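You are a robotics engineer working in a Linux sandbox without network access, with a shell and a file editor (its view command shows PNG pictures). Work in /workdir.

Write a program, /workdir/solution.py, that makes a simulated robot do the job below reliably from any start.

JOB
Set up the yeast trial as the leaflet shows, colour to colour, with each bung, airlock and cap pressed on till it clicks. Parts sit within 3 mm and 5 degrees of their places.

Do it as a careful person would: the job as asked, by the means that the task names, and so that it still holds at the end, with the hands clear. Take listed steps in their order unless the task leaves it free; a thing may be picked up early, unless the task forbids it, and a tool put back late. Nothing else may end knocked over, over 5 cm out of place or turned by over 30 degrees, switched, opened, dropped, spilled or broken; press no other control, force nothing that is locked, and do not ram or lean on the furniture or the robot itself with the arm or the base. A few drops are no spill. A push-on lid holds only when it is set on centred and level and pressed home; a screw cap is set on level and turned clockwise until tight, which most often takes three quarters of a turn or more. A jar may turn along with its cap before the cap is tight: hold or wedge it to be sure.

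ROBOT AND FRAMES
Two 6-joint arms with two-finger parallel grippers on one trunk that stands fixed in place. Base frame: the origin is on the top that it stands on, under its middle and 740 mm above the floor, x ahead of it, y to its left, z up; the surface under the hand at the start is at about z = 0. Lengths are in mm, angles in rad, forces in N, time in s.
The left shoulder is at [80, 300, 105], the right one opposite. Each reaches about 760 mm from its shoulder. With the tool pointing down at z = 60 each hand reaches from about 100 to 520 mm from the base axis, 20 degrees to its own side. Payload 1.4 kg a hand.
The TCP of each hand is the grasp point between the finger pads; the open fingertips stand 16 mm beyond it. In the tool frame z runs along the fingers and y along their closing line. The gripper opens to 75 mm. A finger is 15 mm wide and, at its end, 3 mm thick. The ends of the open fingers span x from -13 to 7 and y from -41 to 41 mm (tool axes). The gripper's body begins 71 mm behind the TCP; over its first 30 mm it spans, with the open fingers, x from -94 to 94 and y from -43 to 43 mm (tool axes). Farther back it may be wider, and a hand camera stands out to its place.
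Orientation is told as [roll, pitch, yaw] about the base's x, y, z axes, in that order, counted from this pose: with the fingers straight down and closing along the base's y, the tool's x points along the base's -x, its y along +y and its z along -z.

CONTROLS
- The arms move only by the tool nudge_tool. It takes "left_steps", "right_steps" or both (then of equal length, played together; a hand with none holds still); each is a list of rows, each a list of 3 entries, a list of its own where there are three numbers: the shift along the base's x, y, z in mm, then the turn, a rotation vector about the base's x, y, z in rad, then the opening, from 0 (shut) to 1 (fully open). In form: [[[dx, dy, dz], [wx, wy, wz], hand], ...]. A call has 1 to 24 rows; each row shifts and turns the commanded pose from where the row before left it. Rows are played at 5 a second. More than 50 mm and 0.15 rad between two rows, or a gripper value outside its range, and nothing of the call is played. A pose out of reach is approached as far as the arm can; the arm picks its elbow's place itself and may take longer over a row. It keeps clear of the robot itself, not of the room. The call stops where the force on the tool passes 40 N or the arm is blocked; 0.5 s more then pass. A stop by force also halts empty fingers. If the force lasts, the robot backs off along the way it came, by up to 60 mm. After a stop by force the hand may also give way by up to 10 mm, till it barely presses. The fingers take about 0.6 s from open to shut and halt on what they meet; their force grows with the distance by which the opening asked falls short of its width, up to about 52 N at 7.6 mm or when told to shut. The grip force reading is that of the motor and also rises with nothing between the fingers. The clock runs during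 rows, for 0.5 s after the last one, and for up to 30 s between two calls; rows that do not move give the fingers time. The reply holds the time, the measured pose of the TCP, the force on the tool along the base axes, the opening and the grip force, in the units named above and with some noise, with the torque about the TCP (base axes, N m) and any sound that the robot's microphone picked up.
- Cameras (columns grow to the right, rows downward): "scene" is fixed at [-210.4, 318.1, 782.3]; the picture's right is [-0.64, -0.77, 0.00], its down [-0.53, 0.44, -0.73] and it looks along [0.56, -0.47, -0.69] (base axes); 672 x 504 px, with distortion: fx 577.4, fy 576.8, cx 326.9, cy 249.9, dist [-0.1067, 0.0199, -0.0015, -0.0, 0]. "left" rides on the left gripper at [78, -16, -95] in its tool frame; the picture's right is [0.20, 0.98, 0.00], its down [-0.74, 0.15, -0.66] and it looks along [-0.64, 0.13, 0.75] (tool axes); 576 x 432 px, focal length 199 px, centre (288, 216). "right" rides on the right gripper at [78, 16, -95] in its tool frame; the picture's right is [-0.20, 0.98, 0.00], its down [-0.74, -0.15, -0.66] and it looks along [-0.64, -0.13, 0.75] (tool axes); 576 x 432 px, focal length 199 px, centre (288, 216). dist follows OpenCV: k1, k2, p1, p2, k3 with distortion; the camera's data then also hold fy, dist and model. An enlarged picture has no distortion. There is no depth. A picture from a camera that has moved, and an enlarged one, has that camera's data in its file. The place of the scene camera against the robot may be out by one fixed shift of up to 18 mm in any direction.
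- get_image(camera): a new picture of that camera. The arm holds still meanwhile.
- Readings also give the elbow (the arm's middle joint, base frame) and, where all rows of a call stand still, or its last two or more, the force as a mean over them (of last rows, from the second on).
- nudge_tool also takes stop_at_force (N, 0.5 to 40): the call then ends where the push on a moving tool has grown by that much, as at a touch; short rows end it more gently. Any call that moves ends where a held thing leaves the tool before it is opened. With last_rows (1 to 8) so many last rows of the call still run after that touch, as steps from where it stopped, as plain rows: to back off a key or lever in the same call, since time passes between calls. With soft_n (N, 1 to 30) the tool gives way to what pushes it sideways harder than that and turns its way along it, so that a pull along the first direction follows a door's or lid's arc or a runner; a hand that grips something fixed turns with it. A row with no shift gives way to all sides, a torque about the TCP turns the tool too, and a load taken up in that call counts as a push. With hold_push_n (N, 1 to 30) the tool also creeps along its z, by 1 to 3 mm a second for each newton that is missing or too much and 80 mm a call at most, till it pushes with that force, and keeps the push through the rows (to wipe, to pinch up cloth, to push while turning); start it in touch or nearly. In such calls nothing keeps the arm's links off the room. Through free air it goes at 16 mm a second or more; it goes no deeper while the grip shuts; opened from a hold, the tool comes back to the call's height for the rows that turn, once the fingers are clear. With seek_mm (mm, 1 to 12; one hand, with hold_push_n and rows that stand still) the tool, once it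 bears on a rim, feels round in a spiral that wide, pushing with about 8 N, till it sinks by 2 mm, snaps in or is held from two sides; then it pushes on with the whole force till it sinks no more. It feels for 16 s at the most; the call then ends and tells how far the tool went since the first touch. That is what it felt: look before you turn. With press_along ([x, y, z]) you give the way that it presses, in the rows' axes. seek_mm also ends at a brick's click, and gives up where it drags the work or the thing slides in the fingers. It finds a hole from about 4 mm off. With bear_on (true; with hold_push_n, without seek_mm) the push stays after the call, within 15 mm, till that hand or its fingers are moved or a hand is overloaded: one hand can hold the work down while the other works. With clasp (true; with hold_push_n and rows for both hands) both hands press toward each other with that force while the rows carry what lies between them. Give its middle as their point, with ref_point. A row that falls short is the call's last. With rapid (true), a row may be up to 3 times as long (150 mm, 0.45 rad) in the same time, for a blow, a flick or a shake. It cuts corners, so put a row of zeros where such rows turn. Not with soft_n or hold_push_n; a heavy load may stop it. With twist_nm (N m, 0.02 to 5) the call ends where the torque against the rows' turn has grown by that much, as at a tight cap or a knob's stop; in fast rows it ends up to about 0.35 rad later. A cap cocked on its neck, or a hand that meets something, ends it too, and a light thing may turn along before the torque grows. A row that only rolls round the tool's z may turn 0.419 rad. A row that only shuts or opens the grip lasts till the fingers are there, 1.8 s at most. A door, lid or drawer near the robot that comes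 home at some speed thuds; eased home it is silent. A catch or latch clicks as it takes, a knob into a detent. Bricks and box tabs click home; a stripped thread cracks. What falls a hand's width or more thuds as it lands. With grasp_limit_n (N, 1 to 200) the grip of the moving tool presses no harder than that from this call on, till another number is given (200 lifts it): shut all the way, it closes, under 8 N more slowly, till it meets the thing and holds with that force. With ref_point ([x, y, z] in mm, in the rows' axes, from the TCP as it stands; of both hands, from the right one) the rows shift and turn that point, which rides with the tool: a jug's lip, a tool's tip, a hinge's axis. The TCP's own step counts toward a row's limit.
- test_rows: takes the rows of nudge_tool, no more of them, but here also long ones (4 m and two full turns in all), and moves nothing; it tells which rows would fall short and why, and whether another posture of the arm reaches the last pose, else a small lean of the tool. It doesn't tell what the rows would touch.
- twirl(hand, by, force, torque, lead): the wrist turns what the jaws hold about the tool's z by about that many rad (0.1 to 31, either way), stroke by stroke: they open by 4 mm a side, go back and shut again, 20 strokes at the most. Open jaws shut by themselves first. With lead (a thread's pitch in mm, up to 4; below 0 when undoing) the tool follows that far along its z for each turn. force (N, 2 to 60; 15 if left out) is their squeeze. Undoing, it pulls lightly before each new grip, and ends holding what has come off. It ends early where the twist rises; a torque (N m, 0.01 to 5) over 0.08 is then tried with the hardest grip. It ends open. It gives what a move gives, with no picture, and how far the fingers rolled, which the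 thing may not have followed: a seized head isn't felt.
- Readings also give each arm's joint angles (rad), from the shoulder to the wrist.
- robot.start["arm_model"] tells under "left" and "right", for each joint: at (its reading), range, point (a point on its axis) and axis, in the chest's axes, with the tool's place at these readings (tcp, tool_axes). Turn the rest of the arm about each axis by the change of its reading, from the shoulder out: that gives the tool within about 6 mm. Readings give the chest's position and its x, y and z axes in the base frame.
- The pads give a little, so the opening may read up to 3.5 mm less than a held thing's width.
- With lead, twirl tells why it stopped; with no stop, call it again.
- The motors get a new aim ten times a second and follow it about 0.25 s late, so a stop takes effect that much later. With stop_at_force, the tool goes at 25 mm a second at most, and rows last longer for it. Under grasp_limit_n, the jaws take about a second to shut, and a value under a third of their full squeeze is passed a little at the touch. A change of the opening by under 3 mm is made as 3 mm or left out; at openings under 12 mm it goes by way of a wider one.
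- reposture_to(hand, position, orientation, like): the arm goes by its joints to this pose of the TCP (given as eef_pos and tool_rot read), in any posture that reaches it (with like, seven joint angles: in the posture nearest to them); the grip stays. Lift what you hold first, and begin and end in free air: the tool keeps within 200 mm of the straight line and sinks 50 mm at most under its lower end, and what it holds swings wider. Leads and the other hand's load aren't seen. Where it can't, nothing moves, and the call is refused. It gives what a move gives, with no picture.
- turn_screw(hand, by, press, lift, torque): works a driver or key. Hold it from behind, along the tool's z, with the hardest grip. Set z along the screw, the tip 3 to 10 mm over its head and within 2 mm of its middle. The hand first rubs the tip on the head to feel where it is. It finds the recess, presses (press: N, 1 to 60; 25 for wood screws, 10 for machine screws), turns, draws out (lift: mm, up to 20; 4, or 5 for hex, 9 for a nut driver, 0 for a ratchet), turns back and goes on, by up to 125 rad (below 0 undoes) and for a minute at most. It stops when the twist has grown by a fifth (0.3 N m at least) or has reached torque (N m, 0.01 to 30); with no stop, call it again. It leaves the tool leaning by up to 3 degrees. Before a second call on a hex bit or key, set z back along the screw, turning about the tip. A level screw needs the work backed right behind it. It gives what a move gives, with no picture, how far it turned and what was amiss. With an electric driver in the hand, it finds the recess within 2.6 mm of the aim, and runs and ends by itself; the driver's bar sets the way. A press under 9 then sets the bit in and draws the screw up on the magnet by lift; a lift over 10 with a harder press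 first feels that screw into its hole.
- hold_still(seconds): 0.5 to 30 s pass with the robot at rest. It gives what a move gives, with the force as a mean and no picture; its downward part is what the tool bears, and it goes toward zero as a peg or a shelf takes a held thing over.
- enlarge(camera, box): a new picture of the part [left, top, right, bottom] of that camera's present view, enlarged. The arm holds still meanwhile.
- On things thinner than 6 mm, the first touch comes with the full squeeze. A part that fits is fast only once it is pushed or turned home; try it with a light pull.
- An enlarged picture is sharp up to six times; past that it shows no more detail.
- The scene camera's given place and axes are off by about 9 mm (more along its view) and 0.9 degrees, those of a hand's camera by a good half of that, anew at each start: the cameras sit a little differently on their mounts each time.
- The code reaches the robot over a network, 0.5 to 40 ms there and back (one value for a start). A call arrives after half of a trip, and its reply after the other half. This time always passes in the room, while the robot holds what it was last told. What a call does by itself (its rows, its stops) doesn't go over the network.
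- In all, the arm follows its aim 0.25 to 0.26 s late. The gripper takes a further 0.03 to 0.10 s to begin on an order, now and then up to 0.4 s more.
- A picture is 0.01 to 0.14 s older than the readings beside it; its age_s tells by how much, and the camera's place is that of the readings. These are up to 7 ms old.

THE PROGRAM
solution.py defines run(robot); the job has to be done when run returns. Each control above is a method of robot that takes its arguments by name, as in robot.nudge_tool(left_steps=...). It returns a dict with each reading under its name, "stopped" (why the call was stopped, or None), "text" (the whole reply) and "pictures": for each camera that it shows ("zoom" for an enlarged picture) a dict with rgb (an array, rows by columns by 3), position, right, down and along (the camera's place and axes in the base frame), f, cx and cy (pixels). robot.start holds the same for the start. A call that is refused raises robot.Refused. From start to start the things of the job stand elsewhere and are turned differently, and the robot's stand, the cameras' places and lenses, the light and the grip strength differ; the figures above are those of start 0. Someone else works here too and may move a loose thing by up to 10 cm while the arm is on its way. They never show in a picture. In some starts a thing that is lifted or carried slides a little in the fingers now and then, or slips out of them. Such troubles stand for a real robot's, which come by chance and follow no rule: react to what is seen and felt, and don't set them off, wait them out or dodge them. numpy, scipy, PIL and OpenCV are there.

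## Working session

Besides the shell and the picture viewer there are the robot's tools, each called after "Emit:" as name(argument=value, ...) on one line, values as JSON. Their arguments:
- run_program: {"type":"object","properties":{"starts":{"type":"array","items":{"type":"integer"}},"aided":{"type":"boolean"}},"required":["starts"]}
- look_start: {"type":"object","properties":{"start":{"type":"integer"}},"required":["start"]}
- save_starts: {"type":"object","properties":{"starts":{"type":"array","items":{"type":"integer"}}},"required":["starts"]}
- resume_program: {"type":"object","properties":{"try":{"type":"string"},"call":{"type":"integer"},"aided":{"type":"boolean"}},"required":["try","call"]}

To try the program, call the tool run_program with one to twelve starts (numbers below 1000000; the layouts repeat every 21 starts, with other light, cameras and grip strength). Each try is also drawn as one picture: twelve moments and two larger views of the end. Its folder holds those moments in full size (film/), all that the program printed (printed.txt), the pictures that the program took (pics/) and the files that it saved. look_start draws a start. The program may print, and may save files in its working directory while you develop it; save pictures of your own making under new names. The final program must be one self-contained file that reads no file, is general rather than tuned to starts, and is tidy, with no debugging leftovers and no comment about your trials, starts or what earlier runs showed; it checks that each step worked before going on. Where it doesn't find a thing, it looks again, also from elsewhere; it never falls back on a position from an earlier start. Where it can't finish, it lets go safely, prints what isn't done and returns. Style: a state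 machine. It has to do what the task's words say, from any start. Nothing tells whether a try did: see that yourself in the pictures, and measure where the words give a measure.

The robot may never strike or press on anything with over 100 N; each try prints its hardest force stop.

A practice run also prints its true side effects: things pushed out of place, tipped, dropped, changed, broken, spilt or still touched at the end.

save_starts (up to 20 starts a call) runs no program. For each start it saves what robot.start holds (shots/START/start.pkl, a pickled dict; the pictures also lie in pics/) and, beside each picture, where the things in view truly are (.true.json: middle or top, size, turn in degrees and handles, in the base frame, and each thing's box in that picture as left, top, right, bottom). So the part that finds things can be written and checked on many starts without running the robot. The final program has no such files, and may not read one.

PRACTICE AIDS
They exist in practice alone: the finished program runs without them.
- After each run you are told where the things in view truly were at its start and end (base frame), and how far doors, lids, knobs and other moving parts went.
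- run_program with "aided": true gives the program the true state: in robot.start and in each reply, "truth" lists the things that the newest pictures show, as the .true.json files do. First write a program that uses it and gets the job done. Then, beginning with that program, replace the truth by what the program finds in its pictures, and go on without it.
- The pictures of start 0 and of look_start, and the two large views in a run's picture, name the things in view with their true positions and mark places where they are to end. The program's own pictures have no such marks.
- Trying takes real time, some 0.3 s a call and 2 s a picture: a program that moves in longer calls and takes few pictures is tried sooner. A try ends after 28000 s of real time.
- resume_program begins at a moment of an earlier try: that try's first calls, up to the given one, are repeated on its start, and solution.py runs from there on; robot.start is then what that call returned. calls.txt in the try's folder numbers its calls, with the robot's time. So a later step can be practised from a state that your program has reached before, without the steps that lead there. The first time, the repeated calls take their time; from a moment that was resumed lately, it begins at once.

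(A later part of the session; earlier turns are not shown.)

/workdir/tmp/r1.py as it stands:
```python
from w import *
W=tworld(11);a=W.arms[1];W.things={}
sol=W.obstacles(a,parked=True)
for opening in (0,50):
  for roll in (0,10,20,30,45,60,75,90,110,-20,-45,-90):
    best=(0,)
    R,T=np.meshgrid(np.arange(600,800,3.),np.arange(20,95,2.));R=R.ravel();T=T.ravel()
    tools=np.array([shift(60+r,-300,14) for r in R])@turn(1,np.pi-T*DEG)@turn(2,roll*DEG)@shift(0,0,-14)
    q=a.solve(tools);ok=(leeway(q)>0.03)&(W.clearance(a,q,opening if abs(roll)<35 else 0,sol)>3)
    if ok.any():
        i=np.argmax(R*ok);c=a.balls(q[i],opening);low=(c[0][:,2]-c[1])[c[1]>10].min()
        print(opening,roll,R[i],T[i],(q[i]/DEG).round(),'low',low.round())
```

```bash
cd /workdir && cat m/h_robot.py m/i_survey.py m/j_grasp.py
```

```text
# ---------------------------------------------------------------- moving and looking

STROKE, STROKE_PACE = 16.0, 2.0  # the length of a fine move, and of each of its rows


class Rig:
    """The robot's controls in terms of the calibrated arms."""

    def __init__(self, robot):
        self.robot = robot
        self.arms = [Arm(name, robot.start) for name in ('left', 'right')]
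        self.world = World(self.arms)
        self.snaps = 0

    def call(self, control, **arguments):
        """Uses one of the robot's controls, and listens for parts that snap home."""
        try:
            reply = getattr(self.robot, control)(**arguments)
        except self.robot.Refused as refusal:
            raise Trouble(f'a call was refused: {refusal}') from refusal
        self.snaps += any('snap' in line or 'click' in line
                          for line in reply['text'].splitlines() if line.startswith('heard'))
        return reply

    def play(self, arm, readings, rest=0, **options):
        """Commands these poses, one to a row. Tells whether every row was played."""
        rows = []
        for reading in [*readings, *[readings[-1]] * rest]:
            step = difference(arm.aim, reading)
            parts = int(max(length(step[:3]) / 49, length(step[3:]) / 0.148)) + 1
            rows += [[(step[:3] / parts).tolist(), (step[3:] / parts).tolist(),
                      arm.opening / OPEN]] * parts
            arm.command(reading)
        for first in range(0, len(rows), 24):
            reply = self.call('nudge_tool', **{arm.name + '_steps': rows[first:first + 24]}, **options)
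            for each in self.arms:
                each.update(reply)
            self.reply = reply  # DEV
            trace(self, arm, reply)  # DEV
            if reply['stopped'] or 'measured one' in reply['text']:
                log('STOP', reply['stopped'], [k for k in reply if k not in self.robot.start and 'mean' not in k and 'allow' not in k])  # DEV
                arm.aim, arm.heading = arm.reading, np.zeros(6)
                return False
        return True

    def sweep(self, arm, postures, pace=1.0):
        """Goes through the postures, easing into and out of each."""
        path = [arm.angles]
        for goal in postures:
            start = path[-1]
            trail = arm.motor_pose(np.linspace(start, goal, 9))
            steps = difference(trail[:-1], trail[1:])
            size = 8 * max(length(steps[:, :3]).max() / 48, length(steps[:, 3:]).max() / 0.145)
            share = np.linspace(0, 1, int(1.3 * size / pace) + 3)[1:, None]
            path += list(start + (goal - start) * (share - 0.3 * np.sin(2 * np.pi * share) / (2 * np.pi)))
        if not self.play(arm, arm.motor_pose(np.array(path[1:])), rest=1):
            raise Trouble(f'the {arm.name} arm was stopped on its way')

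    def travel(self, arm, goal):
        postures = self.world.route(arm, goal, max(arm.opening, arm.width))
        if postures is None:
            raise Trouble(f'the {arm.name} arm finds no free way')
        self.sweep(arm, postures, 0.7 if arm.held else 1.0)

    def follow(self, arm, postures, lag=None):
        """Goes through nearby postures. Tells whether nothing stopped the arm.

        The commands run ahead by lag, or else by as much as the joints are likely to trail.
        """
        if not leeway(postures).min() > -3 * DEG:
            raise Trouble(f'the {arm.name} arm cannot reach there')
        if lag is None:
            turning = np.abs(postures[-1] - arm.angles) > DRAG / 2
            heading = np.sign(np.diff([arm.angles, *postures], axis=0))
            lag = arm.lag() + turning * DRAG * (heading - arm.heading)
        aims = postures + lag - yielding(postures, arm.push)
        return self.play(arm, arm.motor_pose(np.clip(aims, LOWER, UPPER)))

    def glide(self, arm, tool, step=10.0, **options):
        """Moves the tool straight to a true pose, by this many millimetres a row."""
        start = arm.tool()
        change = difference(start, tool)
        count = int(max(length(change[:3]) / step, length(change[3:]) / (0.008 * step))) + 1
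        poses = np.array([moved(start, change * (k + 1) / count) for k in range(count)])
        return self.follow(arm, arm.solve(poses), **options)

    def creep(self, arm, step):
        """Goes on from the end of a stroke, at its pace."""
        return self.glide(arm, shift(step) @ arm.tool(), STROKE_PACE, lag=arm.lag())

    def stroke(self, arm, goal, way=UP, gain=1.0):
        """Backs off along a way, and brings the tool or its load to a true pose at a steady pace.

        Friction ends all such strokes alike, so each makes good what the one before it missed.
        """
        grasp = arm.grasp if arm.held else np.eye(4)
        start = arm.tool() @ inverse(grasp)
        step = difference(start, goal)
        step[3:] *= length(step[3:]) > 1.2 * DEG
        back = np.r_[STROKE / 2, STROKE:-1:-STROKE_PACE]
        postures = arm.solve(np.array([shift(each * way) for each in back])
                             @ moved(start, gain * step) @ grasp)
        postures[:, 0] -= 4 * BACKLASH[0] * back / STROKE
        if not self.follow(arm, postures, arm.lag()):
            raise Trouble(f'the {arm.name} hand met something')

    def bear(self, arm, tool, push, lag):
        """Pushes down with this force from a true pose, or from where the tool is if that is lower."""
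        arm.push = push
        tool = shift(min(0, arm.tool()[2, 3] - tool[2, 3]) * UP) @ tool
        return self.follow(arm, arm.solve(tool[None]), lag)

    def settle(self, arm, tool, way=UP, within=1.5):
        """Brings the empty hand to a true pose."""
        if not self.glide(arm, tool, 5):
            raise Trouble(f'the {arm.name} hand met something')
        first = difference(arm.tool(), tool); tries = 0  # DEV
        for gain in (1, 1, 0.5):
            if length(difference(arm.tool(), tool)[:3]) > within:
                self.stroke(arm, tool, way, gain)
                tries += 1  # DEV
        log('   settle', first[:3], first[3:] / DEG, tries, difference(arm.tool(), tool) / [1, 1, 1, DEG, DEG, DEG])  # DEV

    def set_fingers(self, arm, opening, **options):
        arm.opening = min(opening, OPEN)
        self.play(arm, [arm.aim], **options)

    def parked(self, arm):
        return np.abs(arm.angles - arm.rest).max() < 0.1

    def park(self, arm):
        if not self.parked(arm):
            self.travel(arm, arm.rest)

    def look(self, arm):
        picture = self.call('get_image', camera=arm.name)['pictures'][arm.name]
        return View(arm, picture, self.world.other(arm))

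    def tour(self, arm, targets, count, distance, facing=UP):
        """Views of the targets from as many of this number of postures as the arm gets to."""
        views = []
        self.park(self.world.other(arm))
        for posture in self.world.viewpoints(arm, targets, count, distance, facing):
            with suppress(Trouble):
                self.travel(arm, posture)
                views.append(self.look(arm))
        return views

    def zoom(self, arm, points):
        """An enlarged view of the points, or None where they lie outside the picture."""
        lens = View(arm, WIDE)
        pixels = lens.project(points[lens.shows(points, past_hand=False)])[0]
        if len(pixels) < len(points) / 2:
            return None
        low, high = pixels.min(0), pixels.max(0)
        half = lens.size / 2 * np.clip(((high - low + 24) / lens.size).max() * 1.1, 1 / 6, 0.9)
        middle = np.clip((low + high) / 2, half, lens.size - half)
        box = np.r_[middle - half, middle + half].round().astype(int).tolist()
        picture = self.call('enlarge', camera=arm.name, box=box)['pictures']['zoom']
        return View(arm, picture, self.world.other(arm))


# ---------------------------------------------------------------- the survey

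class Survey:
    """Calibrates the arms and fills the world with what stands on the table."""

    def __init__(self, rig):
        self.rig, self.arms, self.world = rig, rig.arms, rig.world
        self.views = []

    def run(self):
        """Looks from above the tallest thing till all is found, then closer."""
        world = self.world
        for arm in self.arms:
            self.rig.sweep(arm, [np.r_[arm.angles[0], arm.rest[1:]]])
        table = table_grid(50).reshape(-1, 3)
        for count in (12, 7, 7):
            self.tour(table[table[:, 1] < 500], count, 300)
            if len(world.things) == 3 + len(KINDS) * len(COLOURS):
                break
        if not {'cork rack', 'white leaflet'} <= set(world.things):
            raise Trouble('the rack or the leaflet is not to be seen')
        world.doubt = world.missing_height()
        self.tour(np.array([thing.middle for thing in world.things.values()
                            if thing.kind != 'leaflet']), 10, 200)
        world.wells = self.read_labels()

    def read_labels(self):
        """Reads the rack's labels; where they are not clear, it looks at its sides from nearer."""
        rack, things = self.world.things['cork rack'], self.world.things.values()
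        front = np.sign(-rack.middle @ rack.pose[:3, 1])
        for side in (front, -front) * 3:
            if wells := find_wells(rack, self.views, things):
                return wells
            labels = label_points(rack, side)[:, 2]
            for arm in self.arms:
                self.views += self.rig.tour(arm, labels, 3, 200, side * rack.pose[:3, 1])
        raise Trouble("the rack's labels cannot be read")

    def tour(self, targets, count, distance):
        """Each arm looks at the targets on its side from several postures."""
        for arm in sorted(self.arms, key=lambda arm: self.rig.parked(arm)):
            own = targets[(length(targets - arm.foot[:3, 3]) < REACH)
                          & (targets[:, 1] * arm.side > -260)]
            self.views += self.rig.tour(arm, own, count, distance)
        self.find(self.calibrate())

    def calibrate(self):
        for arm in self.arms:
            own = [view for view in self.views if view.arm is arm]
            arm.white = table_white(own)
            arm.mount = moved(arm.mount, np.median(
                [difference(arm.mount, inverse(view.reading) @ view.reported) for view in own], 0))
        for view in self.views:
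            view.place()
        return calibrate(self.arms, self.views)

    def find(self, points):
        """Finds the things anew, after a calibration."""
        leaflet, rack = find_leaflet(points), find_block('rack', 'cork', self.views)
        stand = rack and find_block('stand', 'wood', self.views, [rack])
        found = [thing for thing in (leaflet, rack, stand) if thing]
        for colour in COLOURS:
            found += find_parts(self.views, colour, KINDS, found)
        self.world.things = {str(thing): thing for thing in found}
        self.level(found)

    def level(self, things):
        """Makes the plane that the things stand on z = 0."""
        standing = [thing for thing in things if thing.kind not in ('leaflet', 'airlock')
                    and lean(thing.pose) < 2 * DEG]
        feet = np.array([fit(thing, best_views(thing, self.views, 8), ON_TABLE * (1, 1, 5, 1, 1, 1))
                         [0][:3, 3] for thing in standing]).reshape(-1, 3)
        terms, weights = np.c_[feet[:, 1], -feet[:, 0], np.ones(len(feet))], np.ones(len(feet))
        for _ in range(10):
            plane = np.linalg.solve(terms.T * weights @ terms + np.diag([1e4, 1e4, 0.01]),
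                                    terms.T * weights @ -feet[:, 2])
            weights = 1 / (1 + (terms @ plane + feet[:, 2]) ** 2)
        log('level', plane * [57, 57, 1], (terms @ plane + feet[:, 2]).round(1))  # DEV
        correction = motion([0, 0, plane[2], plane[0], plane[1], 0])
        for arm in self.arms:
            arm.level = correction @ arm.level
        for view in self.views:
            view.place()
        for thing in things:
            thing.pose = shift(apply(correction, thing.pose[:3, 3])[0] - thing.pose[:3, 3]) @ thing.pose


# ---------------------------------------------------------------- choosing grasps

SPIN = 6 * DEG
SPINS = turn(2, np.arange(60) * SPIN)
HOVER = 8.0                        # how far over its seat a part is first lined up
WIDE_GAP, NARROW_GAP = 22.0, 14.0  # how much wider than a part the fingers take and leave it
DETOUR_COST = 6.0                  # of putting a part down on the way, to take it anew


@dataclass
class Grasps:
    """Poses of the tool in a part's frame: before the fingers shut, and once they have turned it."""
    before: np.ndarray
    after: np.ndarray
    costs: np.ndarray
    width: float
    gap: float = WIDE_GAP

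    def shut(self, costs):
        return replace(self, before=self.after, costs=costs)


def grasps(arm, part, grips, width, gap=WIDE_GAP, tilt_step=10, skews=(0,), cost=0.0):
    """The ways in which the hand fits round a part at these grips; the first grips cost least."""
    choices = list(itertools.product(enumerate(grips), range(-180, 180, tilt_step), skews))
    before, after = (np.array([shift(0, 0, height) @ turn(0, share * skew * DEG)
                               @ turn(1, np.pi - tilt * DEG) @ shift(-x, 0, -z)
                               for (_, (height, x, z)), tilt, skew in choices]) for share in (1, 0))
    costs = np.array([cost + 0.6 * rank + abs(skew) / 12 for (rank, _), _, skew in choices])
    fits = np.ones(len(choices), bool)
    for poses, wider, least in ((before, gap, 2), (after, 2, 0)):
        hand = arm.hand_balls(width + wider)
        fits &= gaps(apply(poses, hand[:, :3]), hand[:, 3], part.at(np.eye(4)).solids()) > least
    return Grasps(before[fits], after[fits], costs[fits], width, gap)


def firm_grasps(arm, part):
    return grasps(arm, part, part.shape.grips, part.shape.width)


def stretched_grasps(arm, part):
    """Sets of grasps that reach farther, and are only good for bringing a part nearer."""
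    skews = (0, -12, 12, -24, 24) if part.kind == 'airlock' else (0,)
    return [grasps(arm, part, grips, width, NARROW_GAP + 2, 2, skews, 3 + 2 * rank)
            for rank, (width, *grips) in enumerate(part.shape.far_grips)]


@dataclass
class Stance:
    """A pose of the tool at a part, and the direction in which the open hand leaves it."""
    cost: float
    arm: Arm
    tool: np.ndarray
    way: np.ndarray
    grasp: np.ndarray
    width: float
    opening: float


class Stances:
    """The ways in which an arm can 'take', 'leave' or 'seat' a part in one pose."""

    def __init__(self, world, arm, part, pose, role, choices):
        self.world, self.arm, self.role = world, arm, role
        self.part, self.pose, self.grasps = part, pose, choices
        self.opening = choices.width + (choices.gap if role == 'take' else NARROW_GAP)
        self.solids = world.obstacles(arm, [part], parked=True)
        useful = np.isfinite(choices.costs)
        self.tools = pose @ SPINS @ choices.before[:, None]
        angles, slant = np.full(self.tools.shape[:2] + (6,), np.nan), np.abs(self.tools[..., 2, 1])
        angles[useful] = arm.solve(self.tools[useful])
        valid = (leeway(angles) > 0.04) & (slant < 0.6)
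        angles = angles[valid]
        room = world.clearance(arm, angles, self.opening, self.solids)
        push = max(3, part.shape.force * (role == 'seat'))
        self.costs, self.ways = np.full(valid.shape, np.inf), {}
        self.costs[valid] = (np.interp(room, (-1, 3, 6, 12, 25), (12, 3.3, 1.7, 0.8, 0.4), left=np.inf)
                             + 0.2 / leeway(angles) + 10 * slant[valid]
                             + length(yielding(angles, push) * (6, 6, 6, 6, 12, 12)))
        self.costs += choices.costs[:, None]
        if role == 'seat':
            ahead = [np.roll(np.isfinite(self.costs), k, 1)
                     for k in range(int(part.shape.twist / SPIN) + 1)]
            self.costs += 1.7 * SPIN * (~np.logical_and.accumulate(ahead)).sum(0)

    def elsewhere(self, pose, role):
        """The stances in another pose of the part, with those grasps that are of use in this one."""
        choices = self.grasps.shut(np.where(np.isfinite(self.costs.min(1)), 0, np.inf))
        return Stances(self.world, self.arm, self.part, pose, role, choices)

    def best(self, index):
        """The cheapest stance with one grasp that can also be reached and left, or None."""
        grasp = self.grasps.after[index]
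        while np.isfinite(self.costs[index].min()):
            key = (index, self.costs[index].argmin())
            if key not in self.ways:
                self.ways[key] = self.way(self.tools[key], grasp)
            if self.ways[key] is not None:
                return Stance(self.costs[key], self.arm, self.tools[key], self.ways[key], grasp,
                              self.grasps.width, self.opening)
            self.costs[key] = np.inf
        return None

    def cheapest(self):
        """The cheapest stance with any of the grasps, or None."""
        while np.isfinite(least := self.costs.min(initial=np.inf)):
            stance = self.best(self.costs.min(1).argmin())
            if stance and stance.cost <= least:
                return stance
        return None

    def way(self, tool, grasp):
        """The direction in which the hand comes and goes, or None where it has no room."""
        world, arm, part = self.world, self.arm, self.part
        if self.role == 'seat':
            rise = np.linspace(0, part.shape.sinks + HOVER + STROKE, 5)
            postures = arm.solve(np.array([shift(each * UP) @ tool for each in rise]))
            if (leeway(postures).min() < 0.03
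                    or world.clearance(arm, postures, self.opening, self.solids).min() < 3):
                return None
        elif world.way_out(arm, tool, self.grasps.width, self.solids, (part, grasp))[1] < 1:
            return None
        way, room = world.way_out(arm, tool, self.opening, self.solids + part.at(self.pose).solids())
        return way if room > 1 else None


# ---------------------------------------------------------------- planning moves

@dataclass
class Move:
    """A plan to take a part with one arm and to 'seat', 'refit' or 'leave' it at a goal."""
    cost: float
    part: Thing
    take: Stance
    goal: np.ndarray
    role: str


def cheapest(choices):
    return min(filter(None, choices), key=lambda choice: choice.cost, default=None)


def pair_up(take, leave):
    """The cheapest move that has the same grasp in both poses, or None."""
    while True:
        totals = take.costs.min(1) + leave.costs.min(1)
        index = totals.argmin()
        if np.isinf(totals[index]):
            return None
        start, end = take.best(index), leave.best(index)
        if start and end and start.cost + end.cost <= totals[index]:
            return Move(totals[index], take.part, start, leave.pose, leave.role)


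def resting_places(world, part):
    """Poses on roomy spots between the arms; lying for an airlock or a part that is upside down."""
    lying = part.kind == 'airlock' or (part.kind != 'bottle' and lean(part.pose) > 135 * DEG)
    solids = TRUNK + [each for thing in world.things.values() for each in thing.solids()
                      if all(thing is not arm.held for arm in world.arms)]
    spots = np.array(list(itertools.product(range(160, 461, 30), range(-360, 361, 30), [0.0])))
    room = gaps(spots[:, None] + 15 * UP, 0, solids)
    worth = np.minimum(room, 100) - 0.15 * length(spots - (300, 0, 0)) - 999 * (room < 58)
    for _ in range(8):
        spot = spots[worth.argmax()]
        if worth.max() < -500:
            return
        worth[length(spots - spot) < 110] = -999
        for yaw in range(0, 360, 30) if lying else (0,):
            pose = (shift(spot) @ turn(2, yaw * DEG) @ turn(1, lying * np.pi / 2)
                    @ shift(0, 0, -part.shape.height / 2))
            yield shift(0, 0, -resting_height(part.shape, pose)) @ pose


def plan_seating(world, part):
    """The move that brings a part to its seat, or takes hold of it there if it is not yet home."""
    seat, balls = world.seat(part), part.balls()
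    loose = [each for other in world.parts() if not other.home and other is not part
             for each in other.solids()]
    if gaps(apply(seat, balls[:, :3])[None], balls[:, 3], TRUNK + loose)[0] < 0:
        return None
    role = 'take' if np.isinf(world.gap(part)) else 'seat'
    takes = [Stances(world, arm, part, part.pose, role, firm_grasps(arm, part)) for arm in world.arms]
    if role == 'take':
        return cheapest(pair_up(take, take.elsewhere(seat, 'seat')) for take in takes)
    stance = cheapest(take.cheapest() for take in takes)
    return stance and Move(0.0, part, stance, seat, 'refit')


def ways_to_take(world, part):
    """Sets of stances at a part; with stretched grasps where the firm ones are poor."""
    takes = [Stances(world, arm, part, part.pose, 'take', firm_grasps(arm, part)) for arm in world.arms]
    firm = cheapest(take.cheapest() for take in takes)
    if not firm or firm.cost > DETOUR_COST:
        takes += [Stances(world, arm, part, part.pose, 'take', choices)
                  for arm in world.arms for choices in stretched_grasps(arm, part)]
    return [take for take in takes if take.cheapest()]


def plan_detour(world, part):
    """A move to a resting place; if it can be, to one from which the part can later be seated."""
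    takes, later, moves = ways_to_take(world, part), world.foreseen(part), []
    seats = [Stances(later, arm, part, later.seat(part), 'seat', firm_grasps(arm, part))
             for arm in world.arms]
    for pose in resting_places(world, part):
        first = cheapest(pair_up(take, take.elsewhere(pose, 'leave')) for take in takes)
        if first:
            second = cheapest(pair_up(seat.elsewhere(pose, 'take'), seat) for seat in seats)
            moves.append(replace(first, cost=DETOUR_COST + first.cost / 2 + (second.cost if second else 99)))
        if sum(move.cost < 99 for move in moves) == (8 if lean(pose) > DEG else 2):
            break
    return cheapest(moves)


def plan_clearing(world, part):
    """A detour for a neighbour that keeps the hand from a part."""
    others = [other for other in world.parts() if other is not part and not other.home]
    for other in sorted(others, key=lambda other: length(other.middle - part.middle))[:4]:
        cleared = copy(world)
        cleared.things = {name: thing for name, thing in world.things.items() if thing is not other}
        if ways_to_take(cleared, part) and (move := plan_detour(world, other)):
            return move
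    return None


def plan_ahead(world, part):
    """A move that helps a part which would be hard to seat from where it is when its turn comes."""
    direct = plan_seating(world.foreseen(part), part)
    if direct and direct.cost < 2 * DETOUR_COST:
        return None
    move = cheapest([direct, plan_detour(world, part)]) or plan_clearing(world, part)
    return None if move is direct else move
```

```bash
cd /workdir && cat lz; cat x/dev.py; cat x/r1.py; ls runs | tail -12; cat m/e_calib.py | head -150
```

```text
#!/bin/bash
# lz RUN from to [exclude] : compact log
./lg $1 $2 $3 "settle|CHOOSE|APPROACH| GRIP|stance${4:+|$4}" ${5:-210} | sed 's/T0://g; s/\.0,/,/g; s/\.0\]/]/g; s/\[ */[/g; s/  */ /g; s/measure/m/; s/\.0 \[/ [/g; s/^\[\([0-9]*\) [0-9]*s\]/\1/'


import pickle,time,os,traceback
np.set_printoptions(precision=1,suppress=True,linewidth=220)
LOG=[None,0,0.0];TRACE=[];SHOTS=[];TRUTH={}
def log(*a):
    a=[round(float(x),2) if isinstance(x,(float,np.floating)) else x for x in a]
    if LOG[0] is None: print(*a)
    else: print(f'[{LOG[1]} {LOG[2]:.0f}s]',*a,file=LOG[0],flush=True)
def trace(g,arm,r):
    LOG[2]=r['time_s']
    TRACE.append(dict(n=LOG[1],arm=arm.name,aim=arm.aim,reading=arm.reading,f=arm.force,m=r[arm.name+'_moment'],w=arm.width,gf=r[arm.name+'_gripper_force'],t=r['time_s'],held=str(arm.held)))
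def raw(v):
    R=v.reported
    return dict(arm=v.arm.name,pic=dict(png=cv2.imencode('.png',v.rgb)[1],f=v.focal,cx=v.centre[0],cy=v.centre[1],position=R[:3,3],right=R[:3,0],down=R[:3,1],along=R[:3,2]),heading=v.backlash/DRAG,reading=v.reading,width=v.opening,other=v.other[1:])
def cooked(r,arms):
    a=arms[r['arm']=='right'];o=arms[r['arm']=='left'];a.reading,a.width=r['reading'],r['width'];a.angles=a.motor_angles(a.reading)
    a.heading=r.get('heading',np.zeros(6));v=View(a,dict(r['pic'],rgb=cv2.imdecode(r['pic']['png'],1)));v.other=(o,*r['other']);return v
def crop(thing,v,size=300,pose=None,tint=True,reach=3):
    pose=thing.pose if pose is None else pose
    P,N=outline(thing,pose,v)
    if len(P)==0: return np.zeros((size,size,3),'u1')
    px,dep=v.project(P);q=np.clip(px,0,v.size);c=(q.min(0)+q.max(0))/2;h=np.ptp(q,axis=0).max()*.7+4;s=size/2/h
    M=np.array([[s,0,size/2-(c[0]-.5)*s],[0,s,size/2-(c[1]-.5)*s]]);img=cv2.warpAffine(v.rgb[...,::-1],M,(size,size),flags=cv2.INTER_CUBIC)
    if tint: m=cv2.warpAffine(v.tinted(thing.colour)*255,M,(size,size))>127;img[cv2.morphologyEx(m.astype('u1'),cv2.MORPH_GRADIENT,np.ones((2,2)))>0]=(255,255,0)
    off=find_edges(v,thing.colour,px,N,max(1.5,reach*v.focal/dep.mean()));seen=v.shows(P,past_hand=thing is not v.arm.held)
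    for p,n,o,k in zip(px,N,off,seen):
        cv2.circle(img,((p-c)*s+size/2).astype(int).tolist(),1,(0,255,0) if k else (0,90,0),-1)
        if o==o and k: cv2.circle(img,((p+n*o-c)*s+size/2).astype(int).tolist(),1,(255,0,255),-1)
    return img
def shot(tag,thing,v,pose,score,blockers=()):
    if v is None: return
    os.makedirs('fits',exist_ok=True)
    im=cv2.resize(crop(thing,v,300,pose,tint=False),(340,255)) if thing.kind=='rack' else wire(thing,v,pose,255,blockers)
    cv2.putText(im,f'{LOG[1]} {thing} {score:.2f}',(2,12),0,.45,(255,255,255),1);cv2.imwrite(f'fits/{LOG[1]:04d}_{tag}_{thing.kind}.jpg',im)
    h=v.arm.held
    pickle.dump(dict(tag=tag,kind=thing.kind,colour=thing.colour,prior=thing.pose,pose=pose,score=score,blockers=[(b.kind,b.colour,b.pose) for b in blockers],held=thing is h,load=h and (h.kind,h.colour,h.pose),views=[raw(v)],truth=dict(TRUTH)),open(f'fits/{LOG[1]:04d}_{tag}_{thing.kind}.pkl','wb'))
class Counted:
    def __init__(s,robot): s.r=robot;s.start=robot.start;s.Refused=robot.Refused
    def __getattr__(s,n):
        def f(**k):
            LOG[1]+=1;r=getattr(s.r,n)(**k)
            for l in r['text'].split('\n'):
                if any(w in l.lower() for w in ('click','thud','sound','heard','crack')): log('SOUND',l[:200])
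            T=r.get('truth')
            if T:
                for t in (T['things'] if isinstance(T,dict) else T): TRUTH[t['name'].replace('trial ','').replace('dust ','')]=dict(t,n=LOG[1])
            return r
        return f
def tr(p):
    t=TRUTH.get(str(p))
    return '' if not t else f"T{LOG[1]-t['n']}:{t['centre']} tilt {t['tilt']} yaw {t['yaw']}"
def ctr(p,pose=None):
    pose=p.pose if pose is None else pose
    return f"{(pose@[0,0,p.shape.height/2,1])[:3]} lean {lean(pose)/DEG:.1f}"
def save_state(job,name):
    W=job.world
    pickle.dump(dict(n=LOG[1],arms=[{k:v for k,v in vars(a).items() if k!='held'} for a in W.arms],things={k:vars(t) for k,t in W.things.items()},wells=W.wells,extra={k:v for k,v in vars(W).items() if k in ('known',)}),open(name,'wb'))
def load_world(name):
    d=pickle.load(open(name,'rb'));arms=[]
    for v in d['arms']:
        a=Arm.__new__(Arm);a.heading=np.zeros(6);a.push=0.0;vars(a).update(v,held=None);arms.append(a)
    W=World(arms);W.things={k:Thing(**v) for k,v in d['things'].items()};W.wells=d['wells']
    if abs(list(W.wells.values())[0][1,3])+abs(list(W.wells.values())[1][1,3])>1e-6: W.wells={k:shift(round((inverse(W.things['cork rack'].pose)@w)[0,3]),0,WELL_FLOOR) for k,w in W.wells.items()}
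    W.doubt=0;LOG[1]=d['n']
    return W
def resumed(robot,name):
    W=load_world(name);pics={h:dict(position=[0,0,0],right=[1,0,0],down=[0,1,0],along=[0,0,1]) for h in ('left','right')}
    r=Counted(robot);n=LOG[1];r.start=dict(r.hold_still(seconds=.5),pictures=pics);job=Job(r);job.world=job.rig.world=W;job.rig.arms=W.arms
    for a in W.arms: a.update(r.start)
    job.survey=lambda:State.CHOOSE
    return job
def wire(thing,v,pose,size=400,blockers=()):
    P,N=wireframe(thing,pose,v,blockers);img=cv2.resize(v.rgb[...,::-1],(size*4//3,size),interpolation=cv2.INTER_AREA);s=size/v.size[1]
    if len(P):
        o,S=edge_strengths(v,P,N,3);S=(S*(np.abs(o)<.35)).max(1)
        for p,k in zip(v.project(P)[0],S): cv2.circle(img,((p*s-.5)*16).astype(int).tolist(),20,(0,255,0) if k>.4 else (255,0,255),-1,cv2.LINE_AA,4)
    return img


def run(robot):
    LOG[0]=open('log.txt','w');opts=open('/workdir/resume.txt').read().split() if robot.start['time_s']>0 else []
    job=resumed(robot,opts[0]) if opts else Job(Counted(robot))
    if len(opts)>1:
        choose=job.choose
        def limited():
            s=choose()
            return State.DONE if s is State.APPROACH and job.part.kind not in opts[1:] else s
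        job.choose=limited
    try: job.run()
    except Exception: log(traceback.format_exc());print(traceback.format_exc()[-600:])
    pickle.dump(TRACE,open('trace.pkl','wb'))
    print('home',sum(p.home for p in job.world.parts()),'snaps',job.rig.snaps,'troubles',job.tries['troubles'],'calls',LOG[1],'t',LOG[2])
029_start118
029_start121
029_start123
030_start113
031_start128
031_start134
031_start135
031_start137
031_start139
031_start142
031_start144
031_start145

# ---------------------------------------------------------------- calibration

SLACK_SPREAD = np.array([0.05, 0.06, 0.06, 0.08, 0.12, 0.12]) * DEG


def find_features(view):
    """Features, found in a conformal copy of the picture so that its rim is not stretched."""
    def flatten(pixels):
        bent = (pixels - (330, 270)) / (3 * view.focal)
        return 2 * bent / (1 - (bent * bent).sum(-1, keepdims=True))

    source = flatten(np.indices((540, 660))[::-1].transpose(1, 2, 0)) * view.focal + view.centre
    grey = sample(np.sqrt(cv2.cvtColor(view.rgb, cv2.COLOR_RGB2GRAY) * np.float32(255)), source)
    hidden = cv2.dilate(view.hidden(), np.ones((21, 21)))
    free = (sample(hidden, source) == 0) & (np.abs(source - view.centre) < view.centre - 4).all(-1)
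    sift = cv2.SIFT_create(2000, contrastThreshold=0.012, enable_precise_upscale=True)
    spots, looks = sift.detectAndCompute(grey.astype(np.uint8), free.astype(np.uint8))
    if looks is None:
        return np.zeros((0, 2)), np.zeros((0, 128), np.float32)
    places = flatten(np.array([spot.pt for spot in spots]))
    return places, np.sqrt(looks / looks.sum(1, keepdims=True))


def match(first, second):
    """Pairs of indices of the features that two views have in common."""
    (places_a, looks_a), (places_b, looks_b) = first.features, second.features
    none = np.zeros((0, 2), int)
    if min(len(looks_a), len(looks_b)) < 20 or first.pose[:3, 2] @ second.pose[:3, 2] < 0.1:
        return none
    alike = looks_a @ looks_b.T
    a, b = np.arange(len(alike)), alike.argmax(1)
    best, mutual = alike[a, b], alike.argmax(0)[b] == a
    alike[a, b] = 0
    pairs = np.c_[a, b][mutual & (1 - best < 0.58 * (1 - alike.max(1)))]
    rays_a, rays_b = (view.rays(places[pairs[:, k]] * view.focal + view.centre)
                      for k, (view, places) in enumerate([(first, places_a), (second, places_b)]))
    between = second.eye - first.eye
    pairs = pairs[np.abs(np.cross(rays_a, rays_b) @ between) < 0.15 * length(between) + 15]
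    if len(pairs) < 16:
        return none
    _, good = cv2.findEssentialMat(places_a[pairs[:, 0]], places_b[pairs[:, 1]], np.eye(3),
                                   cv2.RANSAC, 0.999, 0.7 / first.focal)
    return none if good is None or good.sum() < 16 else pairs[good[:, 0] > 0]


def find_tracks(views):
    """Sightings of features seen three times or more: which view, which feature, and where."""
    for view in views:
        view.features = view.features or find_features(view)
    counts = [len(view.features[0]) for view in views]
    starts, links = np.cumsum([0] + counts), []
    for (i, first), (j, second) in itertools.combinations(enumerate(views), 2):
        if second not in first.matches:
            first.matches[second] = match(first, second)
        links.append(first.matches[second] + (starts[i], starts[j]))
    links = np.vstack(links)
    graph = sparse.coo_matrix((np.ones(len(links)), links.T), (starts[-1], starts[-1]))
    _, track = connected_components(graph, directed=False)
    seen_in = np.repeat(np.arange(len(views)), counts)
    sightings = np.bincount(track)
    distinct = np.bincount(np.unique(np.c_[track, seen_in], axis=0)[:, 0])
    keep = ((distinct >= 3) & (sightings == distinct))[track]
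    places = np.vstack([view.features[0] for view in views])
    return seen_in[keep], np.unique(track[keep], return_inverse=True)[1], places[keep]


def summed(index, values):
    total = np.zeros((index.max() + 1,) + values.shape[1:])
    np.add.at(total, index, values)
    return total


def triangulate(track, eyes, rays):
    """The point nearest to the rays of each track; a far one where they do not meet ahead."""
    across = np.eye(3) - rays[:, :, None] * rays[:, None]
    points = np.linalg.solve(summed(track, across) + 1e-6 * np.eye(3),
                             summed(track, across @ eyes[..., None]))[..., 0]
    behind = ((points[track] - eyes) * rays).sum(1) < 60
    points[track[behind]] = (eyes + 1500 * rays)[behind]
    return points


def camera_poses(arms, views, unknowns):
    """Camera poses for the arms' flaws and the views' slack, and how they change with these."""
    count = len(FLAW_USUAL)
    slack = unknowns[2 * count:].reshape(-1, 6)
    poses, slopes = np.zeros((len(views), 4, 4)), np.zeros((len(views), 6, len(unknowns)))
    for n, arm in enumerate(arms):
        own = np.array([k for k, view in enumerate(views) if view.arm is arm])
        angles = np.array([views[k].angles for k in own]) + slack[own]
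        flaws = unknowns[n * count:(n + 1) * count]
        poses[own] = arm.camera(angles, flaws)
        for k, step in enumerate(np.eye(count) * 1e-5):
            slopes[own, :, n * count + k] = difference(poses[own], arm.camera(angles, flaws + step))
        for k, step in enumerate(np.eye(6) * 1e-5):
            slopes[own, :, 2 * count + 6 * own + k] = difference(poses[own],
                                                                 arm.camera(angles + step, flaws))
    return poses, slopes.reshape(-1, len(unknowns)) / 1e-5


def calibrate(arms, views):
    """Fits the arms' flaws to what the views share (bundle adjustment); gives the sure points."""
    seen_in, track, places = find_tracks(views)
    usual = np.r_[FLAW_USUAL, FLAW_USUAL, np.zeros(6 * len(views))]
    stiffness = np.r_[FLAW_SPREAD, FLAW_SPREAD, np.tile(SLACK_SPREAD, len(views))] ** -2.0
    unknowns = np.concatenate([arm.flaws for arm in arms] + [view.slack for view in views])
    focal, points = views[0].focal, None

    def spread_out(blocks, index):
        return sparse.bsr_matrix((blocks, index, np.arange(len(index) + 1))).tocsr()

    for step in range(24):
        poses, slopes = camera_poses(arms, views, unknowns)
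        axes, eyes = poses[seen_in, :3, :3], poses[seen_in, :3, 3]
        if step in (0, 6, 12):
            rays = (axes @ np.c_[places, np.ones(len(places))][..., None])[..., 0]
            points = triangulate(track, eyes, unit(rays))
        sight = points[track] - eyes
        local = (sight[:, None] @ axes)[:, 0]
        depth = np.maximum(local[:, 2:], 20)
        flat = local[:, :2] / depth
        miss = length(flat - places) * focal
        weight = (local[:, 2] > 20) / np.hypot(1, miss / max(0.5, 12 * 0.75**step)) / 0.4 * focal
        by_point = ((axes[:, :, :2] - axes[:, :, 2:] * flat[:, None]).transpose(0, 2, 1)
                    * (weight[:, None] / depth)[..., None])
        by_camera = np.concatenate([-by_point, np.cross(by_point, sight[:, None])], 2)
        error = ((flat - places) * weight[:, None]).ravel()
        curvature = summed(track, by_point.transpose(0, 2, 1) @ by_point)
        damping = 1e-7 + 1e-5 * np.trace(curvature, axis1=1, axis2=2)
        doubt = np.linalg.inv(curvature + damping[:, None, None] * np.eye(3))
        on_points, on_cameras = spread_out(by_point, track), spread_out(by_camera, seen_in)
        freed, coupling = spread_out(doubt, np.arange(len(doubt))), on_cameras.T @ on_points
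        used = slopes[:on_cameras.shape[1]]
        reduced = (on_cameras.T @ on_cameras - coupling @ freed @ coupling.T).toarray()
        pull = on_cameras.T @ error - coupling @ (freed @ (on_points.T @ error))
        change = -np.linalg.solve(used.T @ reduced @ used + np.diag(stiffness),
                                  used.T @ pull + stiffness * (unknowns - usual))
        points -= (freed @ (on_points.T @ error + coupling.T @ (used @ change))).reshape(-1, 3)
        unknowns += change
    arms[0].flaws, arms[1].flaws, slack = np.split(unknowns, [len(FLAW_USUAL), 2 * len(FLAW_USUAL)])
    for view, own in zip(views, slack.reshape(-1, 6)):
        view.slack = own
        view.place()
    log('BA', len(views), len(points), np.median(miss).round(2), (miss < 1).mean().round(2), np.bincount(seen_in[miss < 1]).tolist())  # DEV
    sure = (np.bincount(track, miss < 1) >= 3) & (np.trace(doubt, axis1=1, axis2=2) < 16)
    return points[sure]
```

```bash
cd /workdir && for s in 128 134 135 137 139 142 144 145; do echo "== $s"; grep -h TROUBLE runs/031_start$s/log.txt | sed 's/^\[[0-9]* [0-9]*s\] //' | sort | uniq -c | sort -rn | head -8; tail -1 runs/031_start$s/log.txt; done
```

```text
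== 128
      8 TROUBLE the yellow bottle cannot be lined up
      1 TROUBLE the yellow bottle did not come away
      1 TROUBLE the right arm finds no free way
[718 1187s] FINISH red cap
== 134
      7 TROUBLE the blue bottle cannot be lined up
      1 TROUBLE the yellow cap is not where it was
      1 TROUBLE the yellow bottle did not come away
      1 TROUBLE the yellow bottle cannot be lined up
      1 TROUBLE the left arm was stopped on its way
      1 TROUBLE the blue bottle is not where it was
[958 1780s] FINISH yellow cap
== 135
      9 TROUBLE the blue bottle cannot be lined up
      7 TROUBLE the right arm finds no free way
      2 TROUBLE the yellow bottle cannot be lined up
      1 TROUBLE the red bottle does not go in
[931 1662s] FINISH red cap
== 137
      9 TROUBLE the blue bottle cannot be lined up
      8 TROUBLE the yellow cap cannot be lined up
      1 TROUBLE the yellow bottle cannot be lined up
      1 TROUBLE the red airlock is not where it was
      1 TROUBLE the fingers missed the red cap

== 139
      9 TROUBLE the blue bottle cannot be lined up
[765 1257s] FINISH red cap
== 142
      8 TROUBLE the blue bottle cannot be lined up
      2 TROUBLE the right arm finds no free way
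      1 TROUBLE the blue bottle did not come away
[716 1246s] FINISH yellow cap
== 144
      8 TROUBLE the red bottle cannot be lined up
      1 TROUBLE the red bottle did not come away
      1 TROUBLE the blue bottle cannot be lined up
[868 1524s] FINISH yellow cap
== 145
      9 TROUBLE the red cap is not where it was
      8 TROUBLE the blue bottle cannot be lined up
      3 TROUBLE the right arm finds no free way
      2 TROUBLE the left arm finds no free way
      1 TROUBLE the red bung is not where it was
[826 1799s] FINISH red airlock
```

```bash
cd /workdir && cat lg; head -60 runs/031_start134/log.txt | cut -c1-230
```

```text
#!/bin/bash
# lg RUN from to [exclude]
awk -F'[[ ]' -v a=${2:-0} -v b=${3:-99999} '/^\[/{n=$2} n>=a && n<=b' runs/$1*/log.txt | grep -Ev "${4:-settle}" | cut -c1-${5:-190}
[0 0s] SURVEY 
[57 117s] BA 24 740 0.2 0.94 [63, 67, 152, 121, 72, 5, 8, 17, 104, 50, 106, 42, 190, 187, 48, 21, 49, 159, 181, 153, 258, 196, 205, 178]
[57 117s] leaflet 156 383
[57 117s] rack 0.79 0.8
[57 117s] stand 0.74 0.85
[57 117s] red True [('airlock', 766.0, 237.0, 8.0, 0.42), ('cap', 766.0, 254.0, 5.0, 0.89), ('bung', 764.0, 253.0, 3.0, 0.89), ('airlock', 517.0, 198.0, 14.0, 0.83), ('cap', 94.0, -78.0, 11.0, 0.4), ('bung', 94.0, -75.0, 14.0, 0.8
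[57 117s] red False []
[57 117s] yellow True [('airlock', 738.0, -59.0, 13.0, 0.68), ('cap', 486.0, -35.0, 5.0, 0.84), ('bung', 485.0, -35.0, 4.0, 0.93), ('cap', 265.0, -137.0, 13.0, 0.41), ('bung', 265.0, -136.0, 15.0, 0.89), ('bottle', 9.0, 164.0, 58.
[57 117s] yellow False [('cap', 265.0, -138.0, 14.0, 0.53)]
[57 117s] blue True [('cap', 585.0, -27.0, 4.0, 0.96), ('bung', 584.0, -27.0, 3.0, 0.68), ('airlock', 341.0, 246.0, 19.0, 0.4), ('bung', 342.0, 230.0, 16.0, 1.0), ('bottle', 370.0, -34.0, 60.0, 0.56), ('airlock', 418.0, -121.0, 14
[57 117s] blue False []
[57 117s] level [-0.2 -0.1  2.4] [  0.    0.5  -0.3  -1.3   0.9 -11.2  -0.1   0.1  -0.4   2.7]
[93 218s] BA 38 1645 0.22 0.91 [109, 123, 220, 197, 117, 19, 29, 37, 177, 66, 181, 68, 271, 255, 138, 90, 97, 223, 284, 233, 406, 308, 329, 223, 198, 115, 146, 377, 223, 222, 103, 114, 167, 183, 272, 85, 97, 140]
[93 218s] leaflet 309 387
[93 218s] rack 0.84 0.9
[93 218s] stand 0.77 0.96
[93 218s] red True [('airlock', 771.0, 233.0, 9.0, 0.49), ('cap', 768.0, 248.0, 6.0, 0.91), ('bung', 765.0, 247.0, 4.0, 0.89), ('airlock', 517.0, 194.0, 15.0, 0.89), ('bung', 93.0, -76.0, 18.0, 0.88), ('bottle', 175.0, 26.0, 60.0,
[93 218s] red False []
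[93 218s] yellow True [('airlock', 736.0, -65.0, 17.0, 0.84), ('cap', 484.0, -39.0, 9.0, 0.96), ('bung', 484.0, -39.0, 7.0, 0.79), ('cap', 263.0, -140.0, 15.0, 0.45), ('bung', 263.0, -139.0, 18.0, 0.88), ('bottle', 8.0, 164.0, 59.
[93 218s] yellow False []
[93 218s] blue True [('cap', 585.0, -33.0, 8.0, 0.97), ('bung', 583.0, -32.0, 8.0, 0.74), ('bung', 343.0, 227.0, 16.0, 0.97), ('bottle', 369.0, -37.0, 61.0, 0.64), ('airlock', 417.0, -126.0, 16.0, 0.74)]
[93 218s] blue False []
[93 218s] level [0.3 0.1 0.2] [-0.2  0.4 -1.6 -0.3  0.4  0.3 -0.9  0.1 -0.3  0.1  0.6]
[139 334s] BA 58 2439 0.23 0.89 [164, 132, 237, 209, 146, 15, 47, 40, 193, 87, 264, 67, 285, 226, 149, 91, 116, 243, 333, 275, 436, 351, 378, 235, 220, 114, 158, 451, 299, 250, 113, 143, 197, 199, 293, 101, 166, 172, 229, 249, 152
[139 334s] leaflet 489 400
[139 334s] rack 0.85 0.94
[139 334s] stand 0.76 0.95
[139 334s] red True [('airlock', 770.0, 231.0, 10.0, 0.43), ('cap', 767.0, 245.0, 7.0, 0.91), ('bung', 765.0, 245.0, 5.0, 0.93), ('airlock', 518.0, 191.0, 17.0, 0.64), ('cap', 90.0, -75.0, 18.0, 0.41), ('bung', 91.0, -76.0, 19.0, 
[139 334s] red False [('cap', 92.0, -75.0, 19.0, 0.43), ('cap', 474.0, 555.0, 35.0, 0.48)]
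[139 334s] yellow True [('airlock', 735.0, -67.0, 17.0, 0.91), ('cap', 484.0, -40.0, 8.0, 0.98), ('bung', 484.0, -40.0, 6.0, 0.74), ('cap', 262.0, -141.0, 14.0, 0.45), ('bung', 262.0, -140.0, 17.0, 0.85), ('bottle', 8.0, 161.0, 65
[139 334s] yellow False [('bottle', 8.0, 162.0, 67.0, 0.51)]
[139 334s] blue True [('cap', 583.0, -33.0, 9.0, 0.98), ('bung', 582.0, -34.0, 7.0, 0.76), ('bung', 343.0, 226.0, 18.0, 0.97), ('bottle', 369.0, -39.0, 60.0, 0.73), ('airlock', 417.0, -125.0, 16.0, 0.64), ('bottle', 369.0, -39.0, 
[139 334s] blue False []
[139 334s] level [0.  0.1 0.5] [  0.   -0.  -13.4   0.6   0.1  -0.8   0.3  -0.3  -0.1]
[139 334s] labels -1 [[9.8, 0.0, 0.0], [0.0, 6.8, 0.0], [0.0, 0.0, 12.0]]
[139 334s] labels 1 [[0.0, 0.0, 0.0], [0.0, 0.0, 0.0], [0.0, 0.0, 0.0]]
[139 334s] white leaflet [409.7 350.2 132.2] lean 60.0 
[139 334s] cork rack [410.7  70.   20. ] lean 0.0 
[139 334s] wood stand [699.6 151.3  14.2] lean 0.0 
[139 334s] red bung [765.  245.1   0.4] lean 0.0 T0:[80.0, -75.0, 14.0] tilt 0 yaw -41.0
[139 334s] red bottle [174.3  25.2  64.6] lean 0.0 T0:[164.0, 26.0, 64.0] tilt 0 yaw -115.0
[139 334s] red airlock [509.6 199.5  16.9] lean 90.0 T0:[498.0, 200.0, 17.0] tilt 90 yaw 139.0
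[139 334s] yellow cap [483.8 -40.4   8.2] lean 0.0 T0:[473.0, -41.0, 8.0] tilt 0 yaw -65.0
[139 334s] yellow airlock [728.2 -56.9  16.9] lean 90.0 T0:[716.0, -58.0, 17.0] tilt 90 yaw 124.0
[139 334s] yellow bung [ 261.7 -140.    12.8] lean 0.0 T0:[250.0, -140.0, 14.0] tilt 0 yaw 160.0
[139 334s] blue cap [583.3 -33.4   8.4] lean 0.0 T0:[572.0, -34.0, 8.0] tilt 0 yaw -148.0
[139 334s] blue bung [342.8 225.8  13.8] lean 0.0 T0:[333.0, 226.0, 14.0] tilt 0 yaw 130.0
[139 334s] blue bottle [368.6 -39.   63.9] lean 0.0 T0:[357.0, -39.0, 64.0] tilt 0 yaw 169.0
[139 334s] blue airlock [ 427.8 -129.9   15.2] lean 90.0 T0:[415.0, -131.0, 17.0] tilt 90 yaw -22.0
[139 334s] CHOOSE 
[139 334s] SEARCH 
[157 405s] yellow True []
[157 405s] yellow False []
[181 461s] yellow True []
[181 461s] yellow False []
[228 562s] yellow True [('bottle', 8.0, 163.0, 63.0, 0.64)]
[228 562s] yellow False []
[228 562s]    found yellow bottle [  8.2 163.2  67.4] lean 0.0 T0:[-3.0, 165.0, 64.0] tilt 0 yaw -108.0
[228 562s] CHOOSE 
[228 562s] SEARCH 
```

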